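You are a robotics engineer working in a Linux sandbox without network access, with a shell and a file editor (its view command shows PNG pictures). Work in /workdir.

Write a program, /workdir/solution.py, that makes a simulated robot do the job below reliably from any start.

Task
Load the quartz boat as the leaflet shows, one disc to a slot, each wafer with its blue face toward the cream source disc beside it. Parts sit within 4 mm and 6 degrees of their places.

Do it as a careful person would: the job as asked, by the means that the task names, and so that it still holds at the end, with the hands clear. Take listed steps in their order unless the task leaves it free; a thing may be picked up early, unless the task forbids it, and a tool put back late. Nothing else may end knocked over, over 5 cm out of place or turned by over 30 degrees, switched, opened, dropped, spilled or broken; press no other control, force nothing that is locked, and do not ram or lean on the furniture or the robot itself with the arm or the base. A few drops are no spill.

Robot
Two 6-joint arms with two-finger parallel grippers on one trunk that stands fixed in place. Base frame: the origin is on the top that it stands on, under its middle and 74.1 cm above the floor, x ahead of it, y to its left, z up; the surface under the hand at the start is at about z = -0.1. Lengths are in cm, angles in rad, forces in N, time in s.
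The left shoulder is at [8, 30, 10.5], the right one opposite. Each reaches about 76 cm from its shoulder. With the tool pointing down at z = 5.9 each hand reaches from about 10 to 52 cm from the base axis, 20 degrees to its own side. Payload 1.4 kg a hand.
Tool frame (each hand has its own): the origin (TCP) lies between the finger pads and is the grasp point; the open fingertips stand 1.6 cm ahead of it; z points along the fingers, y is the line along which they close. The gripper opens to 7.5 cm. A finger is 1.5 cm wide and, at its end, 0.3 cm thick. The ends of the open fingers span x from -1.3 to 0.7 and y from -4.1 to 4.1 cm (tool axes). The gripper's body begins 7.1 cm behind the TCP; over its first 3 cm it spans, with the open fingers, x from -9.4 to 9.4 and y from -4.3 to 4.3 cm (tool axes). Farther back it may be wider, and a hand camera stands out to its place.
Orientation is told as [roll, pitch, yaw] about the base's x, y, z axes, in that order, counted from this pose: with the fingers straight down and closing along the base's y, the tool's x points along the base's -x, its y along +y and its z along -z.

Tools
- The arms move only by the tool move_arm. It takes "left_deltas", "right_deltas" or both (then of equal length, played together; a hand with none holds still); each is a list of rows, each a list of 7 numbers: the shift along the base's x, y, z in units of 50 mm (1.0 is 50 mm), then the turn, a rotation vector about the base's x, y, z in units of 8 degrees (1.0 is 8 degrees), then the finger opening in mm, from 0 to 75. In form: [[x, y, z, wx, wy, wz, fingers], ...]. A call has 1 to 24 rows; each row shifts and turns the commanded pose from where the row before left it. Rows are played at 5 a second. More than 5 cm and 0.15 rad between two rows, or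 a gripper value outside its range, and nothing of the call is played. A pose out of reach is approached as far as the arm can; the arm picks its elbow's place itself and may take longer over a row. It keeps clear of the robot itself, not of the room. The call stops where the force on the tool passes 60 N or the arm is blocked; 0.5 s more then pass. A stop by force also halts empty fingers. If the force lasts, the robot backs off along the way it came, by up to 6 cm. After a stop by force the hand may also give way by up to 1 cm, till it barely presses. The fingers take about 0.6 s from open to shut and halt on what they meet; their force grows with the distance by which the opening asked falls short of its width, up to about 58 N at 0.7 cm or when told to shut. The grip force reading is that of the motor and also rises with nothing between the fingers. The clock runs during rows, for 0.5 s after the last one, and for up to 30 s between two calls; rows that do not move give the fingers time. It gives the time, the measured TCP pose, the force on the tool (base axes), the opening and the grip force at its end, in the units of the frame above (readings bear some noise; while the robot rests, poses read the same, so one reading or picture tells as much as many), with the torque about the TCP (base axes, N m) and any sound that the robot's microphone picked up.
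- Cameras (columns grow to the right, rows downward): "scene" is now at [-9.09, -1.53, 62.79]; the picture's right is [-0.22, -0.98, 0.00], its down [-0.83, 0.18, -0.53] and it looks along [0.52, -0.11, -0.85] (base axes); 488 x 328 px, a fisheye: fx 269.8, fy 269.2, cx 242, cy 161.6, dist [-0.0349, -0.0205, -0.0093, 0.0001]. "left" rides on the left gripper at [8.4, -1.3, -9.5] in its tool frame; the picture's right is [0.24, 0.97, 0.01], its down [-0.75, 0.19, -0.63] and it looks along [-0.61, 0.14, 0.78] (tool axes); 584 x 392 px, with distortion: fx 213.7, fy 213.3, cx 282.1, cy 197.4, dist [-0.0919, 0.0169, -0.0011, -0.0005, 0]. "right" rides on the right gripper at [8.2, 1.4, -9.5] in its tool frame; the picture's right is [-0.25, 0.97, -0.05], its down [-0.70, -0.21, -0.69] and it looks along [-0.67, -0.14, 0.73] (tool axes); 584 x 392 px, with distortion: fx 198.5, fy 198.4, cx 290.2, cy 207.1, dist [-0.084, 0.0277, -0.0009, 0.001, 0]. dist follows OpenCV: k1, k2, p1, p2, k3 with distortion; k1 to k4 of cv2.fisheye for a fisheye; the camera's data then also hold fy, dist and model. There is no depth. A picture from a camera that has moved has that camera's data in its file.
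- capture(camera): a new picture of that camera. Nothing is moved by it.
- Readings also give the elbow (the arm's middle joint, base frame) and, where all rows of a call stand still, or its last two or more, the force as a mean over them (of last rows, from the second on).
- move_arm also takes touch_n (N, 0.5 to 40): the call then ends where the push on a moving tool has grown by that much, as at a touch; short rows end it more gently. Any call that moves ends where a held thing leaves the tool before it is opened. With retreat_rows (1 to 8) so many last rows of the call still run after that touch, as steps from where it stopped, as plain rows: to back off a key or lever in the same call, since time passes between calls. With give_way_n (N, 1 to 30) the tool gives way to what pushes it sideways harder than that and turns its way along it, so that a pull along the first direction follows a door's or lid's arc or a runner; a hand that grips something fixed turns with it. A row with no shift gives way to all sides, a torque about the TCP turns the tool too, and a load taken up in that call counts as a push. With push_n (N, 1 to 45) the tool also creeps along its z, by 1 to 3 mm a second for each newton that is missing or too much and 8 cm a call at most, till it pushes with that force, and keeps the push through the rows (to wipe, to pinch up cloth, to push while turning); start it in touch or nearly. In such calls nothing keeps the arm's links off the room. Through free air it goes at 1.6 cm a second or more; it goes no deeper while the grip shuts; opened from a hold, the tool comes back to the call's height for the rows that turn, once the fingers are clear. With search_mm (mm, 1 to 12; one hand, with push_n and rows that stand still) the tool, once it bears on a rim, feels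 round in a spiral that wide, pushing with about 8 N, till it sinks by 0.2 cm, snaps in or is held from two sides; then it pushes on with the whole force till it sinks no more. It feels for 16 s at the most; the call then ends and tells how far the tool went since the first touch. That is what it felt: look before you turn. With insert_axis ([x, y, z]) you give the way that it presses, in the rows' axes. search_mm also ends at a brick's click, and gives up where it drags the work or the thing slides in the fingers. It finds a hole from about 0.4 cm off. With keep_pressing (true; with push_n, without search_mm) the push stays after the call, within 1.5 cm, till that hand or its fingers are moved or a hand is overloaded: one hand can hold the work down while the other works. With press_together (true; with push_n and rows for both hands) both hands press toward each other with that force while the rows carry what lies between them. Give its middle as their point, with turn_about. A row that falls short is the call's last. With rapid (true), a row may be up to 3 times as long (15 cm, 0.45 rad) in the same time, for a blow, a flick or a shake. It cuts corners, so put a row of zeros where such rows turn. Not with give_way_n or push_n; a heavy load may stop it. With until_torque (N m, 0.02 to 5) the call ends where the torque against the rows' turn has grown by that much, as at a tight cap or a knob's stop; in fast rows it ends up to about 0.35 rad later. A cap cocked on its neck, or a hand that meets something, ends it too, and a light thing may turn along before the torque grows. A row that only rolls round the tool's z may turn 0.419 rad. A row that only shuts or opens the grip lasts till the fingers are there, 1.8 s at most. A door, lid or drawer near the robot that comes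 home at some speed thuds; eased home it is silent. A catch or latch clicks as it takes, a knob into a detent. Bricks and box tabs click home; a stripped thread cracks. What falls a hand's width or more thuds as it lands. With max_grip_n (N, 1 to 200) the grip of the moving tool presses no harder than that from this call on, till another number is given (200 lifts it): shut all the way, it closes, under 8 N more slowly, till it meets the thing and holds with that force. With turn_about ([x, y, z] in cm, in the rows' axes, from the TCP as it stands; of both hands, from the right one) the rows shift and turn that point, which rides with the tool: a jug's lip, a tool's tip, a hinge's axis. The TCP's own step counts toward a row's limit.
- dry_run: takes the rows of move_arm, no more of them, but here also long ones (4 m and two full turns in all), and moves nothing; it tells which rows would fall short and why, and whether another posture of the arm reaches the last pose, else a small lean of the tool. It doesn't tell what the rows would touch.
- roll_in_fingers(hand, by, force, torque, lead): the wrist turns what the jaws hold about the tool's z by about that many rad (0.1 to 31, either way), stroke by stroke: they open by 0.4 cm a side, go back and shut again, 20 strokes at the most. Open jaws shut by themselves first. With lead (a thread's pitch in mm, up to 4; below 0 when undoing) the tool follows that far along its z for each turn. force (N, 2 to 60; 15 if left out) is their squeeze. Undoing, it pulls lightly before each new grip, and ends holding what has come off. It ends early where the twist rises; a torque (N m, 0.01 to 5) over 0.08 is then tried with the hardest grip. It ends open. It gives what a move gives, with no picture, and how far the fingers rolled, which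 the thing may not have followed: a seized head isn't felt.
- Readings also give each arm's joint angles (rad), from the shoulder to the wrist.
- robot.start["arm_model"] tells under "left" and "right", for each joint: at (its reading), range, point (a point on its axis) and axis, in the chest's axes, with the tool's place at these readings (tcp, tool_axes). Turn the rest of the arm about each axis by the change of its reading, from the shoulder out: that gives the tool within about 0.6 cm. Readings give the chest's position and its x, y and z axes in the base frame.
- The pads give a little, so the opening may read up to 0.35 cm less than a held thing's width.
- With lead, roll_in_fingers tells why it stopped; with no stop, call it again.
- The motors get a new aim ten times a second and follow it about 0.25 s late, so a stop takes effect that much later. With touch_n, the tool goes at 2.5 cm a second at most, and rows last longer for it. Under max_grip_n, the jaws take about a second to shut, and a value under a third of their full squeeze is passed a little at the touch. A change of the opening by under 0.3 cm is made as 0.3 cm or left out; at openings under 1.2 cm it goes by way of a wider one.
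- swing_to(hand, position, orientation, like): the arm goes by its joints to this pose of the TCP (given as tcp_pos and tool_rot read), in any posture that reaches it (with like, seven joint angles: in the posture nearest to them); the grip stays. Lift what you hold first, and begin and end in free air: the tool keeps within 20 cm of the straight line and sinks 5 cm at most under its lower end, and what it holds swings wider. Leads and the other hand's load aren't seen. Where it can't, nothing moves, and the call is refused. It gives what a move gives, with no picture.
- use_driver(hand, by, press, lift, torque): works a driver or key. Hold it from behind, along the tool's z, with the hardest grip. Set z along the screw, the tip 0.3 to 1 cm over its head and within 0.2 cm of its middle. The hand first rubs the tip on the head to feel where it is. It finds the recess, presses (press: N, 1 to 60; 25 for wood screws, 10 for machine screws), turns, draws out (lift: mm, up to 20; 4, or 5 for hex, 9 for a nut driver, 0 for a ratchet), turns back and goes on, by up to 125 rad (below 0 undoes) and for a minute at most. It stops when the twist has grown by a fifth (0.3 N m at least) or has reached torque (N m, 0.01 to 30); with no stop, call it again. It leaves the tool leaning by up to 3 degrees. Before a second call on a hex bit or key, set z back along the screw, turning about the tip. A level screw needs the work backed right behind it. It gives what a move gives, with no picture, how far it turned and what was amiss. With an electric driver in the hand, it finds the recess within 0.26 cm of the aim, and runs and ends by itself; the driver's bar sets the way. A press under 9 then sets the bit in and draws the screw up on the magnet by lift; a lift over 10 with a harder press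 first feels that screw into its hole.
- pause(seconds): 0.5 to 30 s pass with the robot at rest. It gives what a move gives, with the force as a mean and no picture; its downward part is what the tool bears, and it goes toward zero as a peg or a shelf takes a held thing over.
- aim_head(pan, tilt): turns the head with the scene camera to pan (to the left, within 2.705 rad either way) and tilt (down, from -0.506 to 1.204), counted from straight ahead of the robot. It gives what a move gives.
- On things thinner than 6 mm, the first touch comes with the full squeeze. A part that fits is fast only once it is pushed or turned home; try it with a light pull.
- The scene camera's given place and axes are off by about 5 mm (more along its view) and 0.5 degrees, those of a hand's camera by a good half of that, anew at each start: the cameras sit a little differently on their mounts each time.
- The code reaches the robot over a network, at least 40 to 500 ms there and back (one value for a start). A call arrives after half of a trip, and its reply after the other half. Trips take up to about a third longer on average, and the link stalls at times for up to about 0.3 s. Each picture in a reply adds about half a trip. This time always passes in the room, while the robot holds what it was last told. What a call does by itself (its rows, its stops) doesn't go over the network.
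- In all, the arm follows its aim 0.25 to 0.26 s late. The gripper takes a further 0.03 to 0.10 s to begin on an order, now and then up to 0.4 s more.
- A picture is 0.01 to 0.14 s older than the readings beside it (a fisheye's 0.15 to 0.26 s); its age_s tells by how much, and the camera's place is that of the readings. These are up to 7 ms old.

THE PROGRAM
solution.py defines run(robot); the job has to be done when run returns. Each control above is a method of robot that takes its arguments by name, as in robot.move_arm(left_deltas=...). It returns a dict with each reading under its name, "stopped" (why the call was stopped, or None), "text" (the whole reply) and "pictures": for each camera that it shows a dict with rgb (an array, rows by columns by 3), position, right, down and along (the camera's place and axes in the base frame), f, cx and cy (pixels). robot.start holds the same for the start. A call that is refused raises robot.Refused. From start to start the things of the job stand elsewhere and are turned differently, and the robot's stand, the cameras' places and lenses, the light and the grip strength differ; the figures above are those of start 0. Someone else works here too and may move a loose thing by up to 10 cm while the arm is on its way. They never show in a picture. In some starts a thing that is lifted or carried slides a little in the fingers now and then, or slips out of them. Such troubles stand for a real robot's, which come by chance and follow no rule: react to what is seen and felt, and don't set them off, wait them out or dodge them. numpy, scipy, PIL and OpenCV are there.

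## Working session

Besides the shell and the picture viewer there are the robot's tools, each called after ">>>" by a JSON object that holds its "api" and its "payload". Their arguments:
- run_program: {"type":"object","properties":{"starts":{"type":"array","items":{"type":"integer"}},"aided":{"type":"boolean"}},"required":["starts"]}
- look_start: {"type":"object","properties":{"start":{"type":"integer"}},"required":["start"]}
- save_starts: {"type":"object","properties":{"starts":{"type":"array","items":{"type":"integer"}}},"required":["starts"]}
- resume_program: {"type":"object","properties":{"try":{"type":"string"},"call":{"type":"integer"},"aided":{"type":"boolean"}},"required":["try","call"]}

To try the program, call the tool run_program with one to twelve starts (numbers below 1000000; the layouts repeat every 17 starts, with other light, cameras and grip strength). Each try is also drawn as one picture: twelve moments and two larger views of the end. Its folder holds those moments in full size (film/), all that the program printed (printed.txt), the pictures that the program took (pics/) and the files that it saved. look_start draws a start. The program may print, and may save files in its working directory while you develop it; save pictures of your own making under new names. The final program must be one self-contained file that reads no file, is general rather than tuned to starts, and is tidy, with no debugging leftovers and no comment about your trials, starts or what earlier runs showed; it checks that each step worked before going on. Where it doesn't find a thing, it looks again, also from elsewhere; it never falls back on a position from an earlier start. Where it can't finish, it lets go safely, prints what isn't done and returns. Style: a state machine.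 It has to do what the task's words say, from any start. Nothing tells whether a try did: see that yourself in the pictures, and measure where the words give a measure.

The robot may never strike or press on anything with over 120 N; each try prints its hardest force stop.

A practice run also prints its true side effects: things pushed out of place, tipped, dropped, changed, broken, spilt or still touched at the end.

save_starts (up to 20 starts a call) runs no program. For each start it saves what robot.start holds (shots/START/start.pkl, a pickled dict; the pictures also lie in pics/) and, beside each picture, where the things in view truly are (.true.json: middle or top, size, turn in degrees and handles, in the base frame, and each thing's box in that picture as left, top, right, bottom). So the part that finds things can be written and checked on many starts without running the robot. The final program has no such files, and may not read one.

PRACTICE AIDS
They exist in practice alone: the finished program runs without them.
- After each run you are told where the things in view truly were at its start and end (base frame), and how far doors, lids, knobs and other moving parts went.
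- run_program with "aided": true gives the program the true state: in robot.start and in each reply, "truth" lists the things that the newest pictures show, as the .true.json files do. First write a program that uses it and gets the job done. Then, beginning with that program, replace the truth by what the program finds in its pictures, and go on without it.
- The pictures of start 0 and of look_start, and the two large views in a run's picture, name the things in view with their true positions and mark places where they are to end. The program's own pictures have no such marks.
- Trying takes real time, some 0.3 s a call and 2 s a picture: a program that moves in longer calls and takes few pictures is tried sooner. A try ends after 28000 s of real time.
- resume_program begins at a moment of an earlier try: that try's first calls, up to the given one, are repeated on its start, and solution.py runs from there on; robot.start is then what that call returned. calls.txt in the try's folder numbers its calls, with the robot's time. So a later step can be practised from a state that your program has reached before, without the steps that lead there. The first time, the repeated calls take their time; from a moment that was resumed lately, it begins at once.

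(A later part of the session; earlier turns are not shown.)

```bash
cd /workdir && cat src/f_bench.py
```

```text
# ---------------------------------------------------------------- the work place

class Bench:
    """All that is known of the work place, and the ways to find out more."""
    RACK_NOISE = np.repeat([0.0015, 0.015], 3)
    FACE_ON_NOISE = np.repeat([0.004, 0.02], 3)
    EDGE_ON_NOISE = np.array([0.04, 0.004, 0.004, 0.02, 0.25, 0.25])
    FINGER_NOISE = np.repeat([0.005, 0.05], 3)
    # How far a rack may be shoved, a disc may slide in the fingers, and a disc may stand off its seat.
    SHOVE = np.array([0.25, 0.25, 0.02])
    SLIDE = np.array([0.003, 0.06, 0.003, 0.3, 0.0, 0.3])
    SLACK = np.array([0.08, 0.02, 0.015, 0.1, 0.04, 0.04])

    def __init__(self, robot):
        self.robot, self.belief = robot, Belief()
        self.hands = [Hand(robot, self.belief, name, (6.0, y, 10.5)) for name, y in (("left", 30.0), ("right", -30.0))]
        self.boat = Rack("boat", [None] * len(LEAFLET_SLOTS), stand=PLATE)
        self.cassettes = [Rack("blue cassette", [SOURCE] * 5, BLUISH), Rack("white cassette", [WAFER] * 6)]
        self.racks, self.leaflet, self.last_seen = [self.boat, *self.cassettes], Leaflet(), {}
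        self.belief.reset("scale", 0.98, [0.04])
        self.belief.reset("table", 0.0, [0.8])

    @property
    def scale(self):
        return self.belief["scale"][0]

    @property
    def table(self):
        return self.belief["table"][0]

    def other(self, hand):
        return self.hands[hand is self.hands[0]]

    def frame(self, thing):
        x, y, yaw = self.belief[thing.name]
        return hinge(2, yaw, (x, y, self.table + self.scale * (FOOT + thing.stand)))

    def nominal(self, frame):
        return pose(frame[:3, :3], frame[:3, 3] / self.scale)

    def seat(self, rack, slot, disc):
        seat = rack.seat(slot, disc)
        return self.frame(rack) @ pose(seat[:3, :3], seat[:3, 3] * self.scale)

    # ---- free space

    def room(self, points):
        """Distance from points to the things, to the head's pole and to the bounds of the work space."""
        x, y, z = np.moveaxis(points, -1, 0)
        places = np.array([self.belief[rack.name][:2] for rack in self.racks])
        gaps = [z - self.table, np.hypot(x + 0.14 * z, y) - 5.5, places[:, 0].max() + 22 - x,
                max(47, places[:, 1].max() + 22) - y, y - min(-47, places[:, 1].min() - 22)]
        for rack in self.racks:
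            x, y, z = np.moveaxis(carry(invert(self.frame(rack)), points), -1, 0) / self.scale
            along, handle = abs(x) - rack.end, 4.5 if rack is self.boat else 0.6
            gaps.append(self.scale * box_distance(along - handle, abs(y) - 5.6, z + 1.3))
            gaps.append(self.scale * box_distance(along + 1.2, np.hypot(y, z) - RADIUS))
        board = self.leaflet
        x, y, z = np.moveaxis(carry(invert(self.frame(board)), points), -1, 0)
        gaps.append(box_distance(abs(x) - board.end, 0.94 * (board.slope * z - y), z - board.height) - 1.0)
        return np.min(gaps, 0)

    def shape(self, hand, postures, laden):
        """Centres and radii of balls around an arm and, if laden, around the disc that it holds."""
        centres, radii = hand.arm.balls(postures), hand.arm.RADII
        if laden and hand.disc:
            rim = carry(hand.arm.tool(postures) @ hand.held(), ring(RADIUS * self.scale - 0.5, 14))
            return np.concatenate([centres, rim], -2), np.r_[radii, np.full(14, 0.7)]
        return centres, radii

    def clearance(self, hand, postures, others=Hand.REST, laden=False, tips=True):
        """Least gap around an arm in these postures, while the other arm has its own."""
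        centres, radii = self.shape(hand, postures, laden)
        if not tips:
            centres, radii = centres[..., :Arm.TIPS, :], radii[:Arm.TIPS]
        rivals = self.shape(self.other(hand), others, laden)
        bases = np.array([each.arm.base * (1, 1, 0.4) for each in self.hands]), np.full(2, 6.0)
        upper, rest = (centres[..., :5, :], radii[:5]), (centres[..., 3:, :], radii[3:])
        gripper = centres[..., 11:, :], radii[11:]
        return np.min([(self.room(rest[0]) - rest[1]).min(-1), ball_gap(rest, rivals),
                       ball_gap(gripper, bases), ball_gap(gripper, upper)], 0)

    def headroom(self, hand, postures):
        """How far an arm and its disc stay above the top of a rack, wherever that may have been put."""
        centres, radii = self.shape(hand, postures, laden=True)
        return (centres[..., 5:, 2] - radii[5:]).min(-1) - self.table - self.scale * (FOOT + RADIUS)

    # ---- looking

    def find_things(self):
        """Find the racks and the leaflet roughly with the scene camera; those that do not show are returned."""
        things, views = [self.boat, self.leaflet, *self.cassettes], []
        for pan in (0.55, -0.55, 0.0):
            self.robot.aim_head(pan=pan, tilt=0.98)
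            view = View(self.robot.capture(camera="scene")["pictures"]["scene"])
            views.append(view.without([carry(invert(view.frame), body)
                                       for hand in self.hands for body in hand.bodies()], 5))
        table, missing = TableMap(views, self.table, self.scale), []
        for thing in things:
            likeness, *place = self.find(table, thing)
            if likeness > 0.45:
                self.belief.reset(thing.name, place, [1.0, 1.0, 0.035] if thing is self.boat else [1.3, 1.3, 0.12])
                table.erase(thing, np.array(place[:2]), place[2])
            elif thing is self.boat:
                return things
            else:
                missing.append(thing)
        return missing

    def find(self, table, thing):
        """The best match of a thing: near where a hand last saw it, behind the boat, or anywhere."""
        turns = np.radians(np.arange(-40, 41, 10))
        if thing in self.last_seen:
            return table.find(thing, [self.last_seen[thing][:2]], self.last_seen[thing][2] + turns)
        if thing is self.leaflet:
            behind = carry(self.frame(self.boat), [(-10, 18, 0), (10, 18, 0)])[:, :2]
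            return table.find(thing, behind, self.belief[self.boat.name][2] + turns)
        anywhere = itertools.product((17.0, 42.0), np.arange(-50.0, 51, 25))
        return table.find(thing, anywhere, np.radians(np.arange(-180, 0, 10)))

    def look(self, hand):
        """A picture from a hand's camera, less its fingers and the other arm."""
        fingers = [carry(invert(hand.mount()), piece) for piece in Fingers(hand.width()).pieces()]
        other = [carry(invert(hand.camera()), body) for body in self.other(hand).bodies()]
        return hand.look().without(fingers, 7).without(other, 5)

    def sight(self, view, shape, model, noise, jump=None, least_support=0.42):
        """Fit a shape to a picture where the model expects it, or where a jump has put it, and learn from the fit."""
        guess, slopes, spread = self.belief.expect(model, noise)
        fit = near = locate(view, shape, guess, spread)
        if jump and near.merit < 0.8 * near.count:
            key, sigma = jump
            effect = slopes[:, self.belief.spans[key]] * sigma
            far = locate(view, shape, guess, spread + effect @ effect.T)
            fit = far if far.merit > near.merit + 8 else near
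        if fit.support < least_support or fit.count < 18 or fit.surprise > 25:
            return None
        if fit is not near:
            self.belief.loosen(*jump)
        self.belief.learn(model, noise, fit.frame, fit.spread)
        return fit

    def sight_fingers(self, hand, view):
        return self.sight(View(view.picture), Fingers(hand.width()), lambda: invert(hand.mount()),
                          self.FINGER_NOISE, least_support=0.6)

    def sight_rack(self, hand, view, rack):
        rims = np.vstack([ring(RADIUS * self.scale, 24) + side * EX for side in (-0.2, 0.2)])
        view = view.without([carry(invert(hand.camera()) @ holder.tool() @ holder.held(), rims)
                             for holder in self.hands if holder.disc], 9)
        self.belief.loosen(rack.name, 0.02 * self.SHOVE)
        fit = self.sight(view, rack, lambda: self.nominal(invert(hand.camera()) @ self.frame(rack)),
                         self.RACK_NOISE, (rack.name, self.SHOVE))
        if fit:
            self.last_seen[rack] = self.belief[rack.name].copy()
            for slot in rack.filled():
                rack.discs[slot].lean += fit.leans[slot]
        return fit

    def sight_disc(self, hand, view, holder, rack=None):
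        """Measure with a hand's camera how a disc lies in its own fingers or in the other hand's."""
        def frame():
            return holder.tool() @ holder.held()

        def model():
            return self.nominal(invert(hand.camera()) @ frame())

        shape = DiscAtRack(holder.disc, rack, self.nominal(invert(self.frame(rack)) @ frame())) if rack else holder.disc
        grip = holder.name, "grip"
        self.belief.loosen(grip, 0.1 * self.SLIDE + [0.002, 0, 0.002, 0, 0, 0])
        if squareness(model()) > 0.3:
            return self.sight(view, shape, model, self.FACE_ON_NOISE, (grip, self.SLIDE))
        return (self.sight(view, shape, model, self.EDGE_ON_NOISE)
                or self.sight(view, shape, model, self.EDGE_ON_NOISE, (grip, self.SLIDE)))

    def examine(self, fit, slot, disc):
        """How well a picture of a rack bears out a disc in a slot, the spin that it shows, and that spin's weight."""
        seat = fit.shape.seat(slot, disc)
        own = locate(fit.view, DiscAtRack(disc, fit.shape, seat, slot), fit.frame @ seat, np.diag(self.SLACK ** 2))
        spin = disc.spin + disc.facing * untwist(invert(own.guess) @ own.frame)[0]
        return own.support, spin, min(squareness(own.guess), 0.5) ** 4 / own.spread[0, 0] + 1e-9

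    @staticmethod
    def face_colour(fit, slot):
        """How well a picture shows a face of a slot's disc, which face, and its colour as a share of white."""
        view, rack, eye = fit.view, fit.shape, invert(fit.frame)[:3, 3]
        face = np.vstack([ring(radius, 48) for radius in (3.6, 4.0, 4.4)])
        points = face[face[:, 2] > -1] + rack.slot_x[slot] * EX
        pixels = view.project(carry(fit.frame, points))
        square = abs(unit(eye - points)[:, 0])
        seen = rack.in_sight(eye, points, slot) & view.shows(pixels) & (square > 0.25)
        if seen.sum() >= 4:
            white = np.percentile(view.colour[::4, ::4], 90, (0, 1))
            colour = np.median(view.sample(view.colour, pixels[seen]), 0) / white
            yield norm((square / norm(eye - points))[seen]), int(np.sign(eye[0] - points[0, 0])), tuple(colour)

    def recognise(self, fits, rack, slot):
        """The disc that several pictures of a rack show in a slot, or None; one put into the boat keeps its kind."""
        faces = {side: colour for _, side, colour in sorted(face for fit in fits for face in self.face_colour(fit, slot))}
        if not faces:
            raise Trouble(f"slot {slot + 1} of the {rack.name} is out of sight")
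        blueness = {-1: 0.15, 1: 0.15}
        blueness.update({side: (blue - red) / (blue + red + 0.1) for side, (red, _, blue) in faces.items()})
        bluer, before = max(blueness, key=blueness.get), rack.discs[slot]
        if before and rack is self.boat:
            kind = before.kind
        else:
            kind = WAFER if blueness[bluer] > 0.21 else SOURCE if np.mean(list(faces.values())) > 0.36 else BAFFLE
        disc = Disc(kind, bluer if kind == WAFER else 1, lean=before.lean if before else 0.0)
        support, spin, weight = np.array([self.examine(fit, slot, disc) for fit in fits]).T
        disc.spin = np.average(spin, weights=weight) if disc.kind == WAFER else 0.0
        return disc if np.median(support) > 0.5 else None
```

```bash
cd /workdir && cat src/g_plan.py
```

```text
# ---------------------------------------------------------------- planning

# A grasp is one of STEPS places around a disc's rim, with the tool's y along or against the disc's x.
STEPS = 72
GRASP_STEP, GRASP_SIDE = np.tile(np.arange(STEPS), 2), np.repeat([1, -1], STEPS)
BACK_OFF = pose(shift=-5.5 * EZ)
LIFT = 3.0


def grasp_poses(disc, scale):
    """The tool's pose in the disc's frame for each grasp."""
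    angle = GRASP_STEP * 2 * np.pi / STEPS
    reach = (disc.radius(angle) * scale - BITE)[:, None] * EZ
    return hinge(0, angle) @ hinge(2, -GRASP_SIDE * np.pi / 2, reach) @ pose(TOOL_DOWN)


def unease(margin, gap):
    """Cost of a posture that keeps this far from the joints' ends and from things."""
    return np.where((margin > 0.08) & (gap > 1.6),
                    10 * np.maximum(0.4 - margin, 0) ** 2 + 0.4 * np.maximum(2.8 - gap, 0), np.inf)


def way_out(rack_frame, centre, bearing, roll):
    """Motions in a slot's plane that lift its disc and draw it clear of its neighbours."""
    share = np.linspace(0, 1, 4)
    far = 12.0 * np.array([0, np.sin(bearing), np.cos(bearing)])
    home = pose(rack_frame[:3, :3], centre)
    return home @ hinge(0, roll * share, np.linspace(LIFT * EZ, far, 4)) @ invert(home)


class Planner:
    """Chooses viewpoints, grasps, hand-overs and the ways between them."""
    WAYS = np.radians(list(itertools.product((0, -20, 20, -40, 40, -60, 60), (0, -15, 15, -30, 30))))

    def __init__(self, bench):
        self.bench, self.meetings, self.dice = bench, {}, np.random.default_rng(1)

    def go(self, hand, goal, opening=None):
        """Move an arm to a posture by a free way."""
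        hand.travel(self.route(hand, goal), 0.08 if hand.disc else 0.12, opening)

    def rest(self, hand):
        if norm(hand.posture() - Hand.REST) > 0.2:
            self.go(hand, Hand.REST)

    def go_alone(self, hand, goal, opening=None):
        self.rest(self.bench.other(hand))
        self.go(hand, goal, opening)

    def route(self, hand, goal):
        bench, start, others = self.bench, hand.posture(), self.bench.other(hand).posture()

        def gaps(postures):
            return np.stack([bench.clearance(hand, postures, others, laden=True), bench.headroom(hand, postures) + 2], -1)

        def free(first, last, berth):
            line = np.linspace(first, last, 20)
            need = np.minimum(berth, (at_ends + 5 * abs(line[..., None, :] - ends).max(-1, keepdims=True)).min(-2))
            solved, margin = hand.arm.solve(hand.arm.tool(line))
            return ((gaps(line) > need).all(-1) & (abs(solved - line).max(-1) < 0.01) & (margin > -0.05)).all(0)

        ends = np.array([start, goal])
        at_ends = gaps(ends) - (0.4, 1.5)
        for berth in (4.5, 3.0, 1.5):
            if free(start, goal, berth):
                return [goal]
            vias = start + self.dice.uniform(-0.1, 1.1, (300, 1)) * (goal - start)
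            vias += self.dice.uniform(0, 1, (300, 1)) * (Hand.REST - vias) * (0, 1, 1, 1, 0.5, 0.5)
            vias = np.clip(vias + self.dice.normal(0, 0.2, vias.shape), Arm.LOW + 0.15, Arm.HIGH - 0.15)
            vias = vias[gaps(vias).min(-1) > berth][:120]
            firsts, lasts = vias[free(start, vias, berth)], vias[free(vias, goal, berth)]
            length = (norm(firsts - start)[:, None] + 1.2 * norm(firsts[:, None] - lasts) + norm(lasts - goal))
            for i, j in zip(*np.unravel_index(np.argsort(length, None)[:200], length.shape)):
                if free(firsts[i], lasts[j], berth):
                    return [firsts[i], lasts[j], goal]
        raise Trouble(f"no free way for the {hand.name} arm")

    def viewpoints(self, hand, target, size, berth):
        """Postures in which the hand's camera has a target beside its fingers: cost, posture and bearing."""
        around, down, roll, lean, beyond = np.array(list(itertools.product(
            np.radians(np.arange(0, 360, 15)), np.radians([15, 28, 40, 52, 64]),
            np.radians(np.arange(-90, 91, 30)), (0.15, 0.3, 0.42), (14, 17, 21, 28)))).T
        eyes = target @ hinge(2, around) @ hinge(1, down) @ pose(TOOL_DOWN, (beyond + 0.8 * size)[:, None] * EZ)
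        tools = eyes @ hinge(2, roll + np.pi) @ hinge(1, lean) @ pose(shift=-hand.mount()[:3, 3])
        postures, margin = hand.arm.solve(tools)
        good = np.flatnonzero(margin > 0.12)
        good = good[self.bench.headroom(hand, postures[good]) > 1.0]
        good = good[self.bench.clearance(hand, postures[good], laden=True) > berth]
        cost = np.maximum(0.3 - margin, 0) + 0.03 * abs(beyond - 17) + 0.05 * abs(roll) + abs(lean - 0.3)
        cost += self.dice.uniform(0, 0.1, len(cost))
        return cost[good], postures[good], unit(carry(invert(target), eyes[good, :3, 3]))

    def watchpoint(self, hand, others):
        """The posture from which a hand best sees the face of a disc that the other arm takes through its postures."""
        bench, holder = self.bench, self.bench.other(hand)
        first, last = holder.arm.tool(others[[0, -1]]) @ holder.held()
        costs, postures, bearings = self.viewpoints(hand, shifted(first, 2 * EZ), RADIUS, 3.5)
        gap = np.min([bench.clearance(hand, postures, posture, laden=True) for posture in others], 0)
        eyes = carry(hand.arm.tool(postures), hand.mount()[:3, 3])
        to_first = np.linspace(eyes, first[:3, 3] + 2 * EZ, 8, axis=1)[:, :6], np.linspace(1, 4, 6)
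        to_last = np.linspace(eyes, last[:3, 3], 8, axis=1), np.linspace(0, RADIUS, 8)
        tips = hand.arm.balls(postures)[:, Arm.TIPS:], Arm.RADII[Arm.TIPS:]
        costs += 4 * np.maximum(0.75 - abs(bearings[:, 0]), 0)
        costs += 0.3 * np.maximum(1 - ball_gap(to_first, bench.shape(holder, others[0], laden=False)), 0)
        costs += 0.1 * np.maximum(-ball_gap(to_last, tips), 0)
        if not (gap > 3.5).any():
            raise Trouble(f"the {hand.name} hand has no place to watch from")
        return postures[np.where(gap > 3.5, costs, np.inf).argmin()]

    def bare_spot(self, hand):
        """Postures over and at a free spot of the table, where the hand's disc touches down as flat as it can."""
        bench = self.bench
        tools = hand.arm.tool(self.dice.uniform(Arm.LOW, Arm.HIGH, (20000, 6)))
        discs = tools @ hand.held()
        rims = carry(discs, ring(RADIUS * bench.scale, 24))
        down = pose(shift=(bench.table + 0.2 - rims[..., 2].min(1))[:, None] * EZ) @ tools
        postures, margin = hand.arm.solve(np.array([shifted(down, 10 * EZ), down]))
        spots = discs[:, :3, 3] * (1, 1, 0) + (bench.table + 8) * EZ
        fine = (margin > 0.15).all(0) & (bench.clearance(hand, postures) > 1.0).all(0) & (bench.room(spots) > 7.9)
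        if not fine.any():
            raise Trouble("no free spot on the table")
        return postures[:, (abs(discs[:, 2, 0]) + fine).argmax()]

    def ports(self, hand, rack, slot, disc):
        """Cost of each grasp on a disc in a slot, and the best way out with it."""
        bench = self.bench
        seat = bench.seat(rack, slot, disc)
        tools = seat @ grasp_poses(disc, bench.scale)
        postures, margin = hand.arm.solve(tools)
        costs = unease(margin, bench.clearance(hand, postures, tips=False))
        camera_height = unit(carry(tools, hand.mount()[:3, 3]) - seat[:3, 3])[:, 2]
        costs += 4 * np.maximum(0.55 - camera_height, 0) ** 2 + np.where(tools[:, 2, 2] < -0.4, 0, np.inf)
        motions = np.array([way_out(bench.frame(rack), seat[:3, 3], *way) for way in self.WAYS])
        ways = np.zeros((len(tools), 2))
        for grasp in np.flatnonzero(np.isfinite(costs)):
            postures, margin = hand.arm.solve(motions @ tools[grasp])
            extra = 0.4 * unease(margin, bench.clearance(hand, postures, tips=False)).max(1) + 0.1 * norm(self.WAYS)
            costs[grasp] += extra.min()
            ways[grasp] = self.WAYS[extra.argmin()]
        return costs, ways

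    @staticmethod
    def meeting_key(left, right):
        """The right hand's grasp as counted from the left hand's."""
        apart = GRASP_SIDE[left] * (GRASP_STEP[right] - GRASP_STEP[left]) % STEPS
        return apart + STEPS * (GRASP_SIDE[left] != GRASP_SIDE[right])

    def plan_meetings(self):
        """For each pair of grasps, the easiest postures in which both hands have the disc."""
        bench, grasps = self.bench, grasp_poses(Disc(SOURCE), self.bench.scale)
        centres = np.array(list(itertools.product((24, 30, 36), (-8, 0, 8), (23, 29, 35))))
        options = []
        for yaw, tilt in itertools.product(np.radians(np.arange(0, 360, 30)), np.radians([0, -35, 35, -70, 70])):
            tools = (hinge(2, yaw, centres) @ hinge(1, tilt))[:, None] @ grasps
            costs, postures = [], []
            for hand in bench.hands:
                joints, margin = hand.arm.solve(np.array([tools, tools @ BACK_OFF]))
                gap, good = np.zeros(margin.shape[1:]), margin.min(0) > 0.12
                gap[good] = (bench.room(hand.arm.balls(joints[:, good])) - Arm.RADII)[..., 3:].min((0, 2))
                costs.append(unease(margin.min(0) - 0.1, gap - 2.5))
                postures.append(joints[0])
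            both = costs[0][:, :STEPS, None] + costs[1][:, None] + 0.1 * abs(tilt)
            place, left, right = np.nonzero(np.isfinite(both))
            options.append(np.c_[self.meeting_key(left, right), both[place, left, right],
                                 postures[0][place, left], postures[1][place, right]].astype(np.float32))
        options = np.vstack(options)
        options = options[np.argsort(options[:, 1], kind="stable")]
        self.meetings = {}
        for key in range(2 * STEPS):
            best = options[options[:, 0] == key][:150].astype(float)
            gap = bench.clearance(bench.hands[0], best[:, 2:8], best[:, 8:], tips=False)
            costs = 1.5 + best[:, 1] + unease(1.0, gap)
            if np.isfinite(costs).any():
                self.meetings[key] = costs.min(), best[costs.argmin(), 2:].reshape(2, 6)


class Errand:
    """What it costs to bring a disc into a slot, from each grasp of either hand."""

    def __init__(self, planner, rack, slot, wanted):
        self.rack, self.slot, self.wanted = rack, slot, wanted
        left, right = hands = planner.bench.hands
        self.ports = {hand: planner.ports(hand, rack, slot, wanted) for hand in hands}
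        self.direct = {hand: costs if wanted.kind == WAFER else np.full(len(costs), costs.min())
                       for hand, (costs, _) in self.ports.items()}
        grasps = np.arange(2 * STEPS)
        passing = np.array([planner.meetings.get(key, [np.inf])[0] for key in grasps])
        passing = passing[planner.meeting_key(grasps[:, None], grasps)]
        self.passing, self.to_go = {left: passing, right: passing.T}, dict(self.direct)
        for giver, taker in [(left, right), (right, left)] * 3:
            self.to_go[giver] = np.minimum(self.direct[giver], (self.passing[giver] + self.to_go[taker]).min(1))

    def next_grasp(self, giver, taker):
        """The grasp with which the other hand should take over, or None if the disc can go straight in."""
        costs = self.passing[giver][giver.grasp] + self.to_go[taker]
        return None if self.direct[giver][giver.grasp] <= costs.min() else int(costs.argmin())


def wanted_disc(slot):
    """The disc that the leaflet shows in a slot of the boat."""
    kind = LEAFLET_SLOTS[slot]
    return Disc(kind, -1 if kind == WAFER and LEAFLET_SLOTS[slot - 1] == SOURCE else 1)


def as_wanted(slot, disc):
    wanted = wanted_disc(slot)
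    return (disc is not None and (disc.kind, disc.facing) == (wanted.kind, wanted.facing)
            and max(abs(disc.spin), abs(disc.lean)) < np.radians(3.5))
```

```bash
cd /workdir && cat src/h_job.py
```

```text
# ---------------------------------------------------------------- the job

State = enum.Enum("State", "RISE LOCATE SURVEY IDENTIFY CHOOSE PICK CARRY HAND_OVER PLACE INSPECT "
                           "RECOVER LAY_DOWN FINISH DONE")


def misfit(hand, goal, ahead):
    """How far a spot ahead of the TCP is off its goal: across the fingers' plane, and within it."""
    step = untwist(invert(hand.tool()) @ goal)
    x, y, z = step[3:] + np.cross(step[:3], ahead * EZ)
    return np.array([abs(y) + 3.5 * norm(step[[0, 2]]), np.hypot(x, z) + 2 * abs(step[1])])


class Job:
    """The state machine: each state's method does its step, checks it and names the next state."""
    PATIENCE = 7

    def __init__(self, robot):
        self.bench = Bench(robot)
        self.planner = Planner(self.bench)
        self.hand, self.source, self.errand, self.trouble = self.bench.hands[0], None, None, None
        self.setbacks = self.most_done = self.step = 0
        self.located = False

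    def run(self):
        state = State.RISE
        while state is not State.DONE:
            try:
                state = getattr(self, state.name.lower())()
            except (Trouble, self.bench.robot.Refused) as trouble:
                print(f"Setback in {state.name}: {trouble}")
                self.trouble = trouble
                state = {State.LAY_DOWN: State.FINISH, State.FINISH: State.DONE}.get(state, State.RECOVER)

    # ---- getting to know the work place

    def rise(self):
        """Lift both arms out of the scene camera's way."""
        for hand in self.bench.hands:
            start = hand.posture()
            lifted = np.r_[start[0], max(start[1] - 0.25, Hand.REST[1]), start[2:]]
            hand.travel([lifted, np.r_[start[0], Hand.REST[1:]], Hand.REST], opening=WIDE)
        return State.LOCATE

    def locate(self):
        """Find the things, with the arms turned elsewhere if they may hide one."""
        bench = self.bench
        missing = set(bench.find_things())
        for swing in (0.7, -0.5):
            if missing:
                for hand, side in zip(bench.hands, (1, -1)):
                    hand.travel([Hand.REST + (side * swing, 0, 0, 0, 0, 0)])
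                missing &= set(bench.find_things())
                for hand in bench.hands:
                    hand.travel([Hand.REST])
        if missing:
            raise Trouble("not found: " + ", ".join(thing.name for thing in missing))
        self.located = True
        return State.SURVEY

    def survey(self):
        """Let each hand see its fingers and the boat from unlike postures, which tells the arm's errors."""
        bench, boat = self.bench, self.bench.boat
        for hand in bench.hands:
            visited, boat_seen, fingers_seen = [], 0, 0
            while not hand.surveyed:
                costs, postures, bearings = self.planner.viewpoints(hand, bench.frame(boat), boat.end,
                                                                    5.0 if boat_seen else 7.0)
                if len(visited) == boat_seen + 3 or len(visited) == 10 or not len(costs):
                    hand.forget_errors()
                    raise Trouble(f"the {hand.name} hand does not make out the boat")
                costs += np.maximum(abs(bearings[:, 0]) - 0.4, 0)
                if visited:
                    costs -= np.minimum(norm(postures[:, None] - visited).min(1), 1.2)
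                visited.append(postures[costs.argmin()])
                self.planner.go_alone(hand, visited[-1], None if hand.disc else WIDE)
                view = bench.look(hand)
                fingers_seen += bool(bench.sight_disc(hand, view, hand) if hand.disc else bench.sight_fingers(hand, view))
                boat_seen += bool(bench.sight_rack(hand, view, boat))
                hand.surveyed = boat_seen >= 6 and fingers_seen >= 2
        return State.IDENTIFY

    def identify(self):
        """See which disc stands in which slot, and which way round."""
        bench = self.bench
        for _ in range(2):
            for rack in bench.racks:
                self.take_stock(rack)
            discs = [disc for rack in bench.racks for disc in rack.discs] + [self.hand.disc]
            if sorted(disc.kind for disc in discs if disc) == sorted(LEAFLET_SLOTS):
                break
        else:
            print("The discs in the racks are not all that the leaflet shows.")
        self.planner.plan_meetings()
        return State.CHOOSE

    def take_stock(self, rack):
        sides = (-0.25, -0.75, 0.25, 0.75) if rack is self.bench.boat else (0.0, -0.6, 0.6)
        fits = [self.view_rack(rack, side) for side in sides]
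        rack.discs = [self.bench.recognise(fits, rack, slot) for slot in range(len(rack.discs))]

    def view_rack(self, rack, side):
        """Look at a rack from above, leaning this far toward its x, with the hand that does it best."""
        bench, options, visited = self.bench, [], []
        for hand in bench.hands:
            costs, postures, bearings = self.planner.viewpoints(hand, bench.frame(rack), rack.end, 3.5)
            costs += 3 * abs(bearings[:, 0] - side) + 0.5 * abs(bearings[:, 2] - 0.7) + 0.3 * bool(hand.disc)
            options += zip(costs, itertools.repeat(hand), postures)
        for _, hand, posture in sorted(options, key=lambda option: option[0]):
            if len(visited) < 3 and all(norm(posture - other) > 0.6 for other in visited):
                visited.append(posture)
                self.planner.go_alone(hand, posture, None if hand.disc else NARROW)
                fit = bench.sight_rack(hand, bench.look(hand), rack)
                if fit:
                    return fit
        raise Trouble(f"the {rack.name} is not where it was")

    # ---- moving the discs

    def open_slots(self):
        return [slot for slot, disc in enumerate(self.bench.boat.discs) if not as_wanted(slot, disc)]

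    def choose(self):
        """Settle the next disc, its slot and its grasp, in the leaflet's order."""
        bench, boat, open_slots = self.bench, self.bench.boat, self.open_slots()
        if len(boat.discs) - len(open_slots) > self.most_done:
            self.most_done, self.setbacks = len(boat.discs) - len(open_slots), 0
        if self.hand.disc:
            return self.choose_for_held()
        if self.setbacks > self.PATIENCE:
            return State.FINISH
        for kind in LEAFLET_STEPS[:self.step + 1]:
            sources = [(rack, slot) for rack in bench.racks for slot in rack.filled()
                       if rack.discs[slot].kind == kind and (rack is not boat or slot in open_slots)]
            errands = [Errand(self.planner, boat, slot, wanted_disc(slot))
                       for slot in open_slots if sources and LEAFLET_SLOTS[slot] == kind]
            if not errands:
                continue
            ports = [[self.planner.ports(hand, rack, slot, rack.discs[slot])[0] for hand in bench.hands]
                     for rack, slot in sources]
            costs = np.array(ports)[:, None] + [[errand.to_go[hand] for hand in bench.hands] for errand in errands]
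            costs[[[boat.discs[errand.slot] is not None and source != (boat, errand.slot) for errand in errands]
                   for source in sources]] = np.inf
            costs += self.setbacks * self.planner.dice.uniform(0, 0.3, costs.shape)
            for i, j in zip(*linear_sum_assignment(np.minimum(costs.min((2, 3)), 1e3))):
                if np.isfinite(costs[i, j]).any():
                    k, grasp = np.unravel_index(costs[i, j].argmin(), costs.shape[2:])
                    self.source, self.errand, self.hand = sources[i], errands[j], bench.hands[k]
                    self.hand.grasp = int(grasp)
                    return State.PICK
            raise Trouble(f"no {kind} can be brought to its slot")
        return State.INSPECT

    def choose_for_held(self):
        """Find the disc in hand its slot in the boat or, where that keeps failing, one in a cassette."""
        bench, hand = self.bench, self.hand
        in_boat = [(bench.boat, slot, wanted_disc(slot)) for slot, kind in enumerate(LEAFLET_SLOTS)
                   if kind == hand.disc.kind and self.setbacks <= self.PATIENCE]
        aside = [(rack, slot, Disc(hand.disc.kind, facing))
                 for rack in bench.cassettes for slot in range(len(rack.discs)) for facing in (1, -1)]
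        for places in (in_boat, aside):
            errands = [Errand(self.planner, rack, slot, disc) for rack, slot, disc in places if not rack.discs[slot]]
            costs = [errand.to_go[hand][hand.grasp] for errand in errands]
            if np.isfinite(costs).any():
                self.errand = errands[np.argmin(costs + self.setbacks * self.planner.dice.uniform(0, 0.5, len(costs)))]
                return State.CARRY
        raise Trouble(f"no slot within reach for the {hand.disc.kind}")

    def pick(self):
        """Straddle the disc's rim, grip it and draw it out in its own plane."""
        bench, hand, (rack, slot) = self.bench, self.hand, self.source
        disc = rack.discs[slot]
        way = self.planner.ports(hand, rack, slot, disc)[1][hand.grasp]
        on_rim = grasp_poses(disc, bench.scale)[hand.grasp]

        def grasp():
            return bench.seat(rack, slot, disc) @ on_rim

        def path():
            return way_out(bench.frame(rack), bench.seat(rack, slot, disc)[:3, 3], *way) @ grasp()

        def check():
            if not bench.sight_rack(hand, bench.look(hand), rack):
                raise Trouble(f"the {rack.name} is not where it was")

        self.planner.go_alone(hand, hand.arm.solve(path()[1])[0], NARROW)
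        check()
        hand.way_out = lambda: path()[:2]
        self.line_up(hand, lambda: shifted(grasp(), 1.5 * EZ) @ pose(shift=-1.5 * EZ), check, 1.0, (0.2, 0.4))
        self.line_up(hand, grasp, check, 1.0, (0.12, 0.2))
        hand.take(disc, invert(on_rim))
        rack.discs[slot], hand.way_out = None, path
        hand.nudge(path()[0], 0.3)
        self.holds(hand, rack)
        self.withdraw(hand)
        if not self.holds(hand, rack):
            raise Trouble(f"the {disc.kind} does not show in the {hand.name} hand")
        return State.CARRY

    def carry(self):
        straight = self.errand.next_grasp(self.hand, self.bench.other(self.hand)) is None
        return State.PLACE if straight else State.HAND_OVER

    def hand_over(self):
        """Pass the disc to the other hand, which turns it round or brings it within reach of its slot."""
        bench, giver = self.bench, self.hand
        taker, disc = bench.other(giver), giver.disc
        taker.grasp = self.errand.next_grasp(giver, taker)
        postures = self.planner.meetings[self.planner.meeting_key(*(hand.grasp for hand in bench.hands))][1]
        on_rim = grasp_poses(disc, bench.scale)[taker.grasp]

        def grasp():
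            return giver.tool() @ giver.held() @ on_rim

        def check():
            if not bench.sight_disc(taker, bench.look(taker), giver):
                raise Misfit(f"the {taker.name} hand does not see the {disc.kind} that it is to take")

        self.planner.go_alone(giver, postures[bench.hands.index(giver)])
        self.holds(giver)
        self.planner.go(taker, taker.arm.solve(grasp() @ BACK_OFF)[0], ROOMY)
        taker.way_out = lambda: np.array([grasp() @ BACK_OFF])
        self.line_up(taker, lambda: grasp() @ pose(shift=-3.0 * EZ), check, 1.0, (0.4, 0.5))
        self.line_up(taker, grasp, check, 1.0, (0.12, 0.2))
        taker.take(disc, invert(on_rim))
        if not self.holds(taker):
            taker.release(ROOMY)
            raise Misfit(f"the {taker.name} hand has missed the {disc.kind}")
        self.hand, taker.way_out, clear = taker, None, giver.tool() @ BACK_OFF
        giver.way_out = lambda: np.array([clear])
        giver.release(ROOMY)
        self.withdraw(giver)
        if not self.holds(taker):
            raise Misfit(f"the {disc.kind} does not show in the {taker.name} hand")
        return State.CARRY

    def place(self):
        """Lower the disc into its grooves, seen edge on by its own hand and face on by the other."""
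        bench, hand, errand = self.bench, self.hand, self.errand
        rack, slot, disc, watcher = errand.rack, errand.slot, hand.disc, bench.other(hand)
        costs, ways = errand.ports[hand]
        if disc.kind != WAFER:
            hand.grasp = int(costs.argmin())
            hand.hold = invert(grasp_poses(disc, bench.scale)[hand.grasp])

        def seat():
            return bench.seat(rack, slot, errand.wanted)

        def above(height):
            return lambda: shifted(seat(), height * EZ) @ invert(hand.held())

        def path():
            return way_out(bench.frame(rack), seat()[:3, 3], *ways[hand.grasp]) @ above(0.0)()

        def check(witnesses=(hand,)):
            rack_seen = disc_seen = False
            for viewer in (hand, watcher):
                view = bench.look(viewer)
                rack_seen |= bool(bench.sight_rack(viewer, view, rack)) and viewer in witnesses
                disc_seen |= bool(bench.sight_disc(viewer, view, hand, rack))
            if not rack_seen:
                raise Trouble(f"the {rack.name} is not where it was")
            if not disc_seen:
                raise Trouble(f"the {disc.kind} does not show in the {hand.name} hand")

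        postures = hand.arm.solve(np.array([above(0.0)(), *path()]))[0]
        self.planner.go_alone(hand, postures[-1])
        self.planner.go(watcher, self.planner.watchpoint(watcher, postures), NARROW)
        check(bench.hands)
        hand.way_out = path
        hand.travel(hand.arm.solve(path()[-2::-1])[0], 0.05)
        self.line_up(hand, above(1.6), check, 5.5, (0.11, 0.25))
        self.line_up(hand, above(0.6), check, 5.5, (0.14, 0.2))
        self.line_up(hand, above(0.1), check, 5.5, (0.16, 0.2))
        hand.release(NARROW)
        rack.discs[slot], hand.way_out = errand.wanted, lambda: path()[:3]
        hand.nudge(shifted(hand.tool(), 1.5 * EZ) @ pose(shift=-2.0 * EZ), 0.5)
        fits = [bench.sight_rack(hand, bench.look(hand), rack)]
        self.withdraw(hand)
        fits.append(bench.sight_rack(watcher, bench.look(watcher), rack))
        if not any(fit and bench.examine(fit, slot, errand.wanted)[0] > 0.5 for fit in fits):
            raise Trouble(f"the {disc.kind} does not show in its slot")
        return State.CHOOSE

    def line_up(self, hand, goal, check, ahead, allowed):
        """Move toward goal() and look, till the pictures show the hand there; never push on what holds it up."""
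        for _ in range(6):
            for gain in (1.0, 0.8, 0.8):
                if (misfit(hand, goal(), ahead) < 0.75 * np.array(allowed)).all() or hand.held_up():
                    break
                hand.nudge(goal(), gain=gain)
            check()
            if (misfit(hand, goal(), ahead) < allowed).all():
                return
            if hand.held_up():
                break
        raise Misfit(f"the {hand.name} hand does not line up")

    def holds(self, hand, rack=None):
        return bool(self.bench.sight_disc(hand, self.bench.look(hand), hand, rack))

    @staticmethod
    def withdraw(hand):
        """Go the rest of the way out of a rack or a hand-over."""
        if hand.way_out:
            path = hand.way_out()
            to_go = norm((np.array([hand.tool(), *path]) - path[-1])[:, :3, 3])
            path = path[to_go[1:] <= max(to_go[0] - 0.5, 0)]
            hand.nudge(path[0], 0.5)
            if len(path) > 1:
                hand.travel(hand.arm.solve(path[1:])[0], 0.05)
            hand.way_out = None

    # ---- ending, and getting over setbacks

    def inspect(self):
        """Look the boat over from both ends after each step of the leaflet; what is amiss is taken up again."""
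        boat = self.bench.boat
        kinds, open_slots = boat.kinds(), self.open_slots()
        self.take_stock(boat)
        if boat.kinds() != kinds:
            raise Trouble("the boat does not hold the discs that were put in")
        if not set(self.open_slots()) <= set(open_slots):
            raise Misfit("a disc does not stand as the leaflet shows")
        self.step += 1
        return State.CHOOSE if self.step < len(LEAFLET_STEPS) else State.FINISH

    def recover(self):
        """Get clear, make sure of what the hand holds, and start over from as far back as is needed."""
        bench, self.setbacks = self.bench, self.setbacks + 1
        if self.setbacks > self.PATIENCE + 2 * bool(self.hand.disc):
            return State.LAY_DOWN
        if not self.located:
            return State.RISE
        for hand in (bench.other(self.hand), self.hand):
            if hand.disc and hand is not self.hand or not hand.disc and hand.opening < NARROW:
                hand.release(NARROW)
            self.withdraw(hand)
            self.planner.rest(hand)
        if self.hand.disc and not self.still_holds(self.hand):
            print(f"The {self.hand.disc.kind} is no longer in the {self.hand.name} hand.")
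            self.hand.disc = None
        elif isinstance(self.trouble, Misfit) and self.setbacks % 2:
            return State.CHOOSE
        if self.setbacks == 4:
            for hand in bench.hands:
                hand.forget_errors()
        return State.LOCATE

    def still_holds(self, hand):
        """Look for the disc against several backgrounds."""
        sightings = 0
        for tilt in (0.9, 0.45, 0.0):
            hand.travel([Hand.REST + (0, 0, 0, tilt, 0, 0)])
            sightings += self.holds(hand)
        return sightings > 1

    def lay_down(self):
        """Set a disc that no slot would take down on the table."""
        for hand in self.bench.hands:
            self.withdraw(hand)
        if self.hand.disc:
            over, down = self.planner.bare_spot(self.hand)
            self.planner.go_alone(self.hand, over)
            self.hand.nudge(self.hand.arm.tool(down), 0.5)
            self.hand.release(ROOMY)
            self.hand.nudge(self.hand.tool() @ pose(shift=-2.5 * EZ), 0.2)
            self.hand.travel([over])
        return State.FINISH

    def finish(self):
        for slot in self.open_slots():
            print(f"Not done: slot {slot + 1} of the boat does not hold its {LEAFLET_SLOTS[slot]} as the leaflet shows.")
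        if not self.open_slots():
            print("The boat is loaded as the leaflet shows.")
        for hand in self.bench.hands if self.located else ():
            self.planner.rest(hand)
        return State.DONE


def run(robot):
    Job(robot).run()
```

```bash
cd /workdir && ls dev runs | head -120 && cat dev/wrap.py dev/mock.py dev/ed.py dev/l.sh dev/rep.py
```

```text
dev:
ba.py
blue.py
build.sh
cal.py
ed.py
finger.py
fit5.py
geo.py
grips.py
held.py
jumps.py
l.sh
lag.py
lib.py
mock.py
mock_extra.py
reach.py
refit.py
rep.py
show.py
spin.py
survey.py
t_cas.py
t_ekf.py
t_exam.py
t_held.py
t_plan.py
t_rect.py
t_refind.py
t_riv.py
t_scene.py
t_slip.py
t_sup.py
t_true.py
watch.py
wrap.py
x_scene.py

runs:
002_start1
003_start0
004_start8
005_start13
005_start2
005_start5
006_start0
006_start1
006_start2
006_start3
006_start4
006_start5
006_start6
006_start7
006_start8
007_start5
008_start5
009_start10
009_start11
009_start12
009_start14
009_start15
009_start16
009_start30
009_start9
010_start11
010_start12
010_start14
010_start16
010_start17
010_start18
010_start19
010_start30
011_start11
011_start12
011_start14
011_start30
012_start114
012_start131
012_start47
012_start62
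013_start34
013_start35
013_start36
013_start37
013_start38
013_start39
013_start47
013_start62

# ================= development wrapper
import pickle as _pk, time as _time, traceback as _tb
np.set_printoptions(suppress=True,linewidth=250,precision=2)
_L=[];_F=[];_R=None;_DEG=np.repeat([57.3,1],3)
def log(*a): _L.append(f'{len(_R.log)-1} '+' '.join(str(x) for x in a))
class _Rec:
    def __init__(s,robot):
        s._r=robot;s.start=robot.start;s.Refused=robot.Refused;s.log=[('start',{},s._slim(robot.start))]
    def _slim(s,o):
        o=dict(o);o['pictures']={k:{a:b for a,b in p.items() if a!='rgb'} for k,p in o.get('pictures',{}).items()};return o
    def __getattr__(s,n):
        def f(**kw):
            o=getattr(s._r,n)(**kw);s.log.append((n,kw,s._slim(o)))
            for p in o.get('pictures',{}).values(): p['call']=len(s.log)-1
            odd=[(k,o[k]) for k in o if k not in s.start and k not in('taken','truth') and 'allow a turn' not in k and 'mean force' not in k]
            if o.get('stopped') or odd: log('!!',o.get('stopped'),odd)
            return o
        return f
_locate=locate;_quiet=[0]
def locate(view,shape,guess,spread):
    f=_locate(view,shape,guess,spread);d=untwist(invert(guess)@f.frame);sh=getattr(shape,'disc',shape);nm=getattr(sh,'name',getattr(sh,'kind','fingers'));c=view.picture.get('call')
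    if not _quiet[0]: log('  fit',_R.log[c][1].get('camera',' ')[0],nm,f.count,f'{f.support:.2f} m {f.merit:.0f} chi {np.sqrt(d@np.linalg.solve(spread,d)):.1f}',d*_DEG,*(('sd',np.sqrt(np.diag(f.spread))[[0,4,5]]*[57.3,1,1]) if nm in THICKNESS else ()))
    def dump(s): return {k:(dump(v) if k in('disc','rack') else [x and dump(x) for x in v] if k=='discs' else v) for k,v in s.__dict__.items() if k not in('bars','spots')}
    _F.append(dict(call=c,name=nm,frame=f.frame,marks=getattr(f,'marks',None),met=getattr(f,'met',None),guesses=[guess],spread=spread,support=f.support,count=f.count,post=f.spread,merit=f.merit,exam=_quiet[0],
       hidden=np.packbits(view.hidden>.5),shape=dump(shape)))
    return f
_examine=Bench.examine;_recognise=Bench.recognise;_E=[]
def _ex(s,fit,slot,disc):
    _quiet[0]+=1;r=_examine(s,fit,slot,disc);_quiet[0]-=1;_E.append(f'{r[0]:.2f}'+(f'/{np.degrees(r[1]):.1f}' if disc.kind==WAFER else ''))
    if not _quiet[0]: log('  exam',_E.pop())
    return r
def _rec(s,fits,rack,slot):
    _quiet[0]+=1;_E.clear()
    try: d=_recognise(s,fits,rack,slot)
    finally: _quiet[0]-=1
    log('  rec',rack.name[:4],slot,d and (d.kind[0],d.facing),*_E,*[f'{sd}:{np.mean(c):.2f}/{(c[2]-c[0])/(c[2]+c[0]+.1):.2f}' for w,sd,c in sorted((x for f in fits for x in s.face_colour(f,slot)),reverse=True)],f'spin {np.degrees(d.spin):.1f}' if d and d.kind==WAFER else '');return d
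Bench.examine=_ex;Bench.recognise=_rec
_misfit=misfit
def misfit(hand,goal,ahead):
    m=_misfit(hand,goal,ahead);s=untwist(invert(hand.tool())@goal);s[3:]+=np.cross(s[:3],ahead*EZ)
    line=f'    {hand.name[0]} off {m} {s*_DEG} lag {norm((hand.aim-hand.read_tool())[:3,3]):.2f} F {norm(np.array(hand.reading[hand.name+"_wrist_force"])):.0f}'
    if not _L[-1].endswith(line): log(line)
    return m
def _patch(name):
    g=getattr(Job,name)
    def f(s):
        h=s.hand;log('==',name.upper(),*( (h.name,h.grasp,s.source and (s.source[0].name,s.source[1]),'->',s.errand and s.errand.slot) if h and name in('pick','place','hand_over') else ()))
        r=g(s)
        if s.hand and s.hand.disc: log('   grip',s.bench.belief[s.hand.name,'grip']*_DEG,'w',s.hand.width(),s.hand.reading[s.hand.name+'_grasp_force'])
        if name=='place': log('   leans',np.degrees([d.lean if d else np.nan for d in s.bench.boat.discs]).round(1))
        if name in('locate','identify'): log('   ',{t.name:s.bench.belief[t.name]*[1,1,57.3] for t in s.bench.racks+[s.bench.leaflet] if t.name in s.bench.belief.spans},s.bench.scale,s.bench.table)
        return r
    setattr(Job,name,f)
for _s in State:
    if hasattr(Job,_s.name.lower()): _patch(_s.name.lower())
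_print=print
def print(*a,**k):
    _print(*a,**k)
    if _R: log('PRINT',*a)
_run=run
def run(robot):
    global _R
    _R=_Rec(robot);t0=_time.process_time()
    try: _run(_R)
    except BaseException: log(_tb.format_exc());raise
    finally:
        log('cpu',_time.process_time()-t0)
        _pk.dump(_R.log,open('log.pkl','wb'));_pk.dump(_F,open('fits.pkl','wb'));open('log.txt','w').write('\n'.join(_L)+'\n')
"""Kinematic mock: perfect sight, checks logic, limits and clearance."""
exec(open('dev/lib.py').read())
LAY=pickle.load(open('tmp/lay.pkl','rb'));LOG=load('006_start0')
def log(*a): pass
class Mock:
    class Refused(Exception): pass
    def __init__(s):
        s.start=LOG[0][2];s.o=dict(s.start);s.t=0;s.calls=0;s.pics=0;s.worst=(9,)
        s.T={h:pose(Rotation.from_euler('xyz',s.o[h+'_tool_rot']).as_matrix()@TOOL_DOWN,s.o[h+'_tcp_pos']) for h in('left','right')}
    def capture(s,camera): s.pics+=1;return s.start
    def aim_head(s,**k): return s.o
    def move_arm(s,**k):
        s.o=dict(s.o);s.calls+=1
        for h in s.T:
            A=Arm((6,30 if h=='left' else -30,10.5))
            for r in k.get(h+'_deltas',[]):
                r=np.array(r);assert norm(r[:3])<=1 and norm(r[3:6])*8<8.59 and len(k[h+'_deltas'])<=24
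                s.T[h]=pose(turn(np.radians(r[3:6]*8))@s.T[h][:3,:3],s.T[h][:3,3]+5*r[:3]);s.t+=.2;s.o[h+'_width']=r[6]/10;s.o[h+'_grasp_force']=30*(r[6]==0)
                s.worst=min(s.worst,(round(float(A.solve(s.T[h])[1]),2),s.calls))
            s.o[h+'_tcp_pos']=s.T[h][:3,3];s.o[h+'_tool_rot']=Rotation.from_matrix(s.T[h][:3,:3]@TOOL_DOWN).as_euler('xyz')
        s.t+=.8;return s.o
def locate(view,shape,guess,spread):
    f=Fit(view,shape,guess,spread);f.count=f.merit=100;f.support=float(FAIL.uniform()>=float(os.environ.get('P',0)));f.spread=spread*.1;return f
FAIL=np.random.default_rng(0)
def find_things(B):
    for t,k in zip((B.boat,*B.cassettes,B.leaflet),('boat','b','w','leaflet')): B.belief.reset(t.name,[*L[k][:2],np.radians(L[k][2])],[1,1,.1])
    B.belief.reset('scale',L['s'],[.01]);B.belief.reset('table',L['z'],[1]);return []
Bench.find_things=find_things
exec(open('dev/mock_extra.py').read())
for s in map(int,sys.argv[1:]):
    L=dict(LAY[s%17]);t0=time.time()
    if 'leaflet' not in L: L['leaflet']=(*carry(hinge(2,np.radians(L['boat'][2]),(*L['boat'][:2],0)),(0,15,0))[:2],L['boat'][2])
    if s>16: g=np.random.default_rng(s);L['s']=g.uniform(.92,1.04);L['z']=g.uniform(-1.2,.6)
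    if os.environ.get('WRAP'):
        exec(open('dev/wrap.py').read());os.chdir('tmp');_i=Job.__init__
        def init(s,r): globals()['J']=s;_i(s,r)
        Job.__init__=init;run(Mock());break
    R=Mock();J=Job(R);J.run();print(s,len(J.bench.boat.filled()),round(R.t),R.calls,R.pics,R.worst,round(time.time()-t0),np.min(W,0),np.max(W,0));W.clear()
def sub(f,a,b,n=1):
    f='/workdir/src/'+f+'.py' if '/' not in f else f;s=open(f).read();assert s.count(a)>=1 and (n!=1 or s.count(a)==1),(f,a[:60],s.count(a));open(f,'w').write(s.replace(a,b))
def cut(f,a,z,b):
    f='/workdir/src/'+f+'.py' if '/' not in f else f;s=open(f).read();i=s.index(a);j=s.index(z,i+1) if z else len(s);open(f,'w').write(s[:i]+b+s[j:])
# l.sh run from to
awk -v a=$2 -v b=$3 '$1>=a && $1<=b' /workdir/runs/$1/log.txt | sed 's/  */ /g; s/\[ /[/g; s/ \]/]/g; s/\b0\././g'
"""compact report of runs"""
exec(open('dev/lib.py').read())
import re
def spin(t):
    a,b=t['size'][:2];h=t['foot_top_z'][1]-t['foot_top_z'][0];x=np.radians(np.arange(-2,40,.1));return np.degrees(x[abs(b*np.cos(x)+a*np.sin(x)-h).argmin()])
for d in sorted(sum((glob.glob(f'runs/{r}') for r in sys.argv[1:]),[])):
    log=pickle.load(open(d+'/log.pkl','rb'));F=pickle.load(open(d+'/fits.pkl','rb'));txt=open(d+'/log.txt').read().split('\n');print(d[5:],end=' ')
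    TT=[o['truth'] for n,k,o in log if o.get('truth') and sum(t['name'] in('device wafer','source disc','carbide baffle') for t in o['truth'])==11 and any(t['name']=='quartz boat' for t in o['truth'])]
    if TT:
        T=TT[-1];s=layout(log)['s'];b=[t for t in T if t['name']=='quartz boat'][0];y=np.radians(b['yaw']);B=hinge(2,y,(b['centre'][0]-1.62*s*np.cos(y),b['centre'][1]-1.62*s*np.sin(y),b['foot_top_z'][0]+FOOT*s))
        D=sorted([(*carry(invert(B),t['centre']),t) for t in T if t['name'] in('device wafer','source disc','carbide baffle')],key=lambda x:x[0])
        e=np.array([(x-(i-5)*PITCH*s,y,z+.135*('wafer' in t['name'])) for i,(x,y,z,t) in enumerate(D)])
        pat=''.join('B' if 'baffle' in t['name'] else 'S' if 'source' in t['name'] else '>' if np.cos(np.radians(t['yaw']-90-b['yaw']))>0 else '<' for *_,t in D)
        print('OK' if pat=='B>S<>S<>S<B' else pat,'err',abs(e).max(0),'tilt',max(abs(t['tilt']-90) for *_,t in D),'spin',[round(float(spin(t))) for *_,t in D if 'wafer' in t['name']],'racktilt',max(t['tilt'] for n,k,o in log for t in o.get('truth') or [] if t['name'] in('quartz boat','transfer cassette')),end=' ')
    st={};cur=None
    for l in txt:
        w=l.split()
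        if len(w)>2 and w[1]=='==': st[int(w[0])]=(w[2],w[3] if len(w)>3 else '')
    best={};first={}
    for f in F:
        if f['exam']: continue
        k=(f['call'],f['name']);first.setdefault(k,f)
        if k not in best or f['merit']>best[k]['merit']+8: best[k]=f
    G={};J=[]
    for (c,nm),f in best.items():
        s_,h=st[max(k for k in st if k<c)];cam=log[c][1]['camera'];role=s_[:4].lower()+('' if not h else '.own' if h==cam else '.oth')+('.D' if nm in THICKNESS else '.F' if nm=='fingers' else '')
        G.setdefault(role,[]).append((round(f['support'],2),c))
        if f is not first[c,nm] and nm in THICKNESS: J.append(f'{c}{role[4:]}')
    lag=[(float(m[1]),int(m[2]),int(l.split()[0])) for l in txt for m in [re.search(r'lag (\S+) F (\d+)',l)] if m]
    print('lag',max(lag,default=0),'F',max([x[1] for x in lag],default=0),'calls',len(log))
    print('   low:',' '.join(f'{k} '+','.join(f'{a:.2f}@{b}'[1:] for a,b in sorted(v)[:3] if a<.6) for k,v in G.items() if min(v)[0]<.6),'| jumps:',*J)
    P={}
    for l in txt:
        if 'PRINT' in l and 'is loaded as' not in l or '!!' in l: P.setdefault(' '.join(l.split()[2:])[:50].replace('Setback in ',''),[]).append(l.split()[0])
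    for k,v in P.items(): print('   ',k,*v)
```

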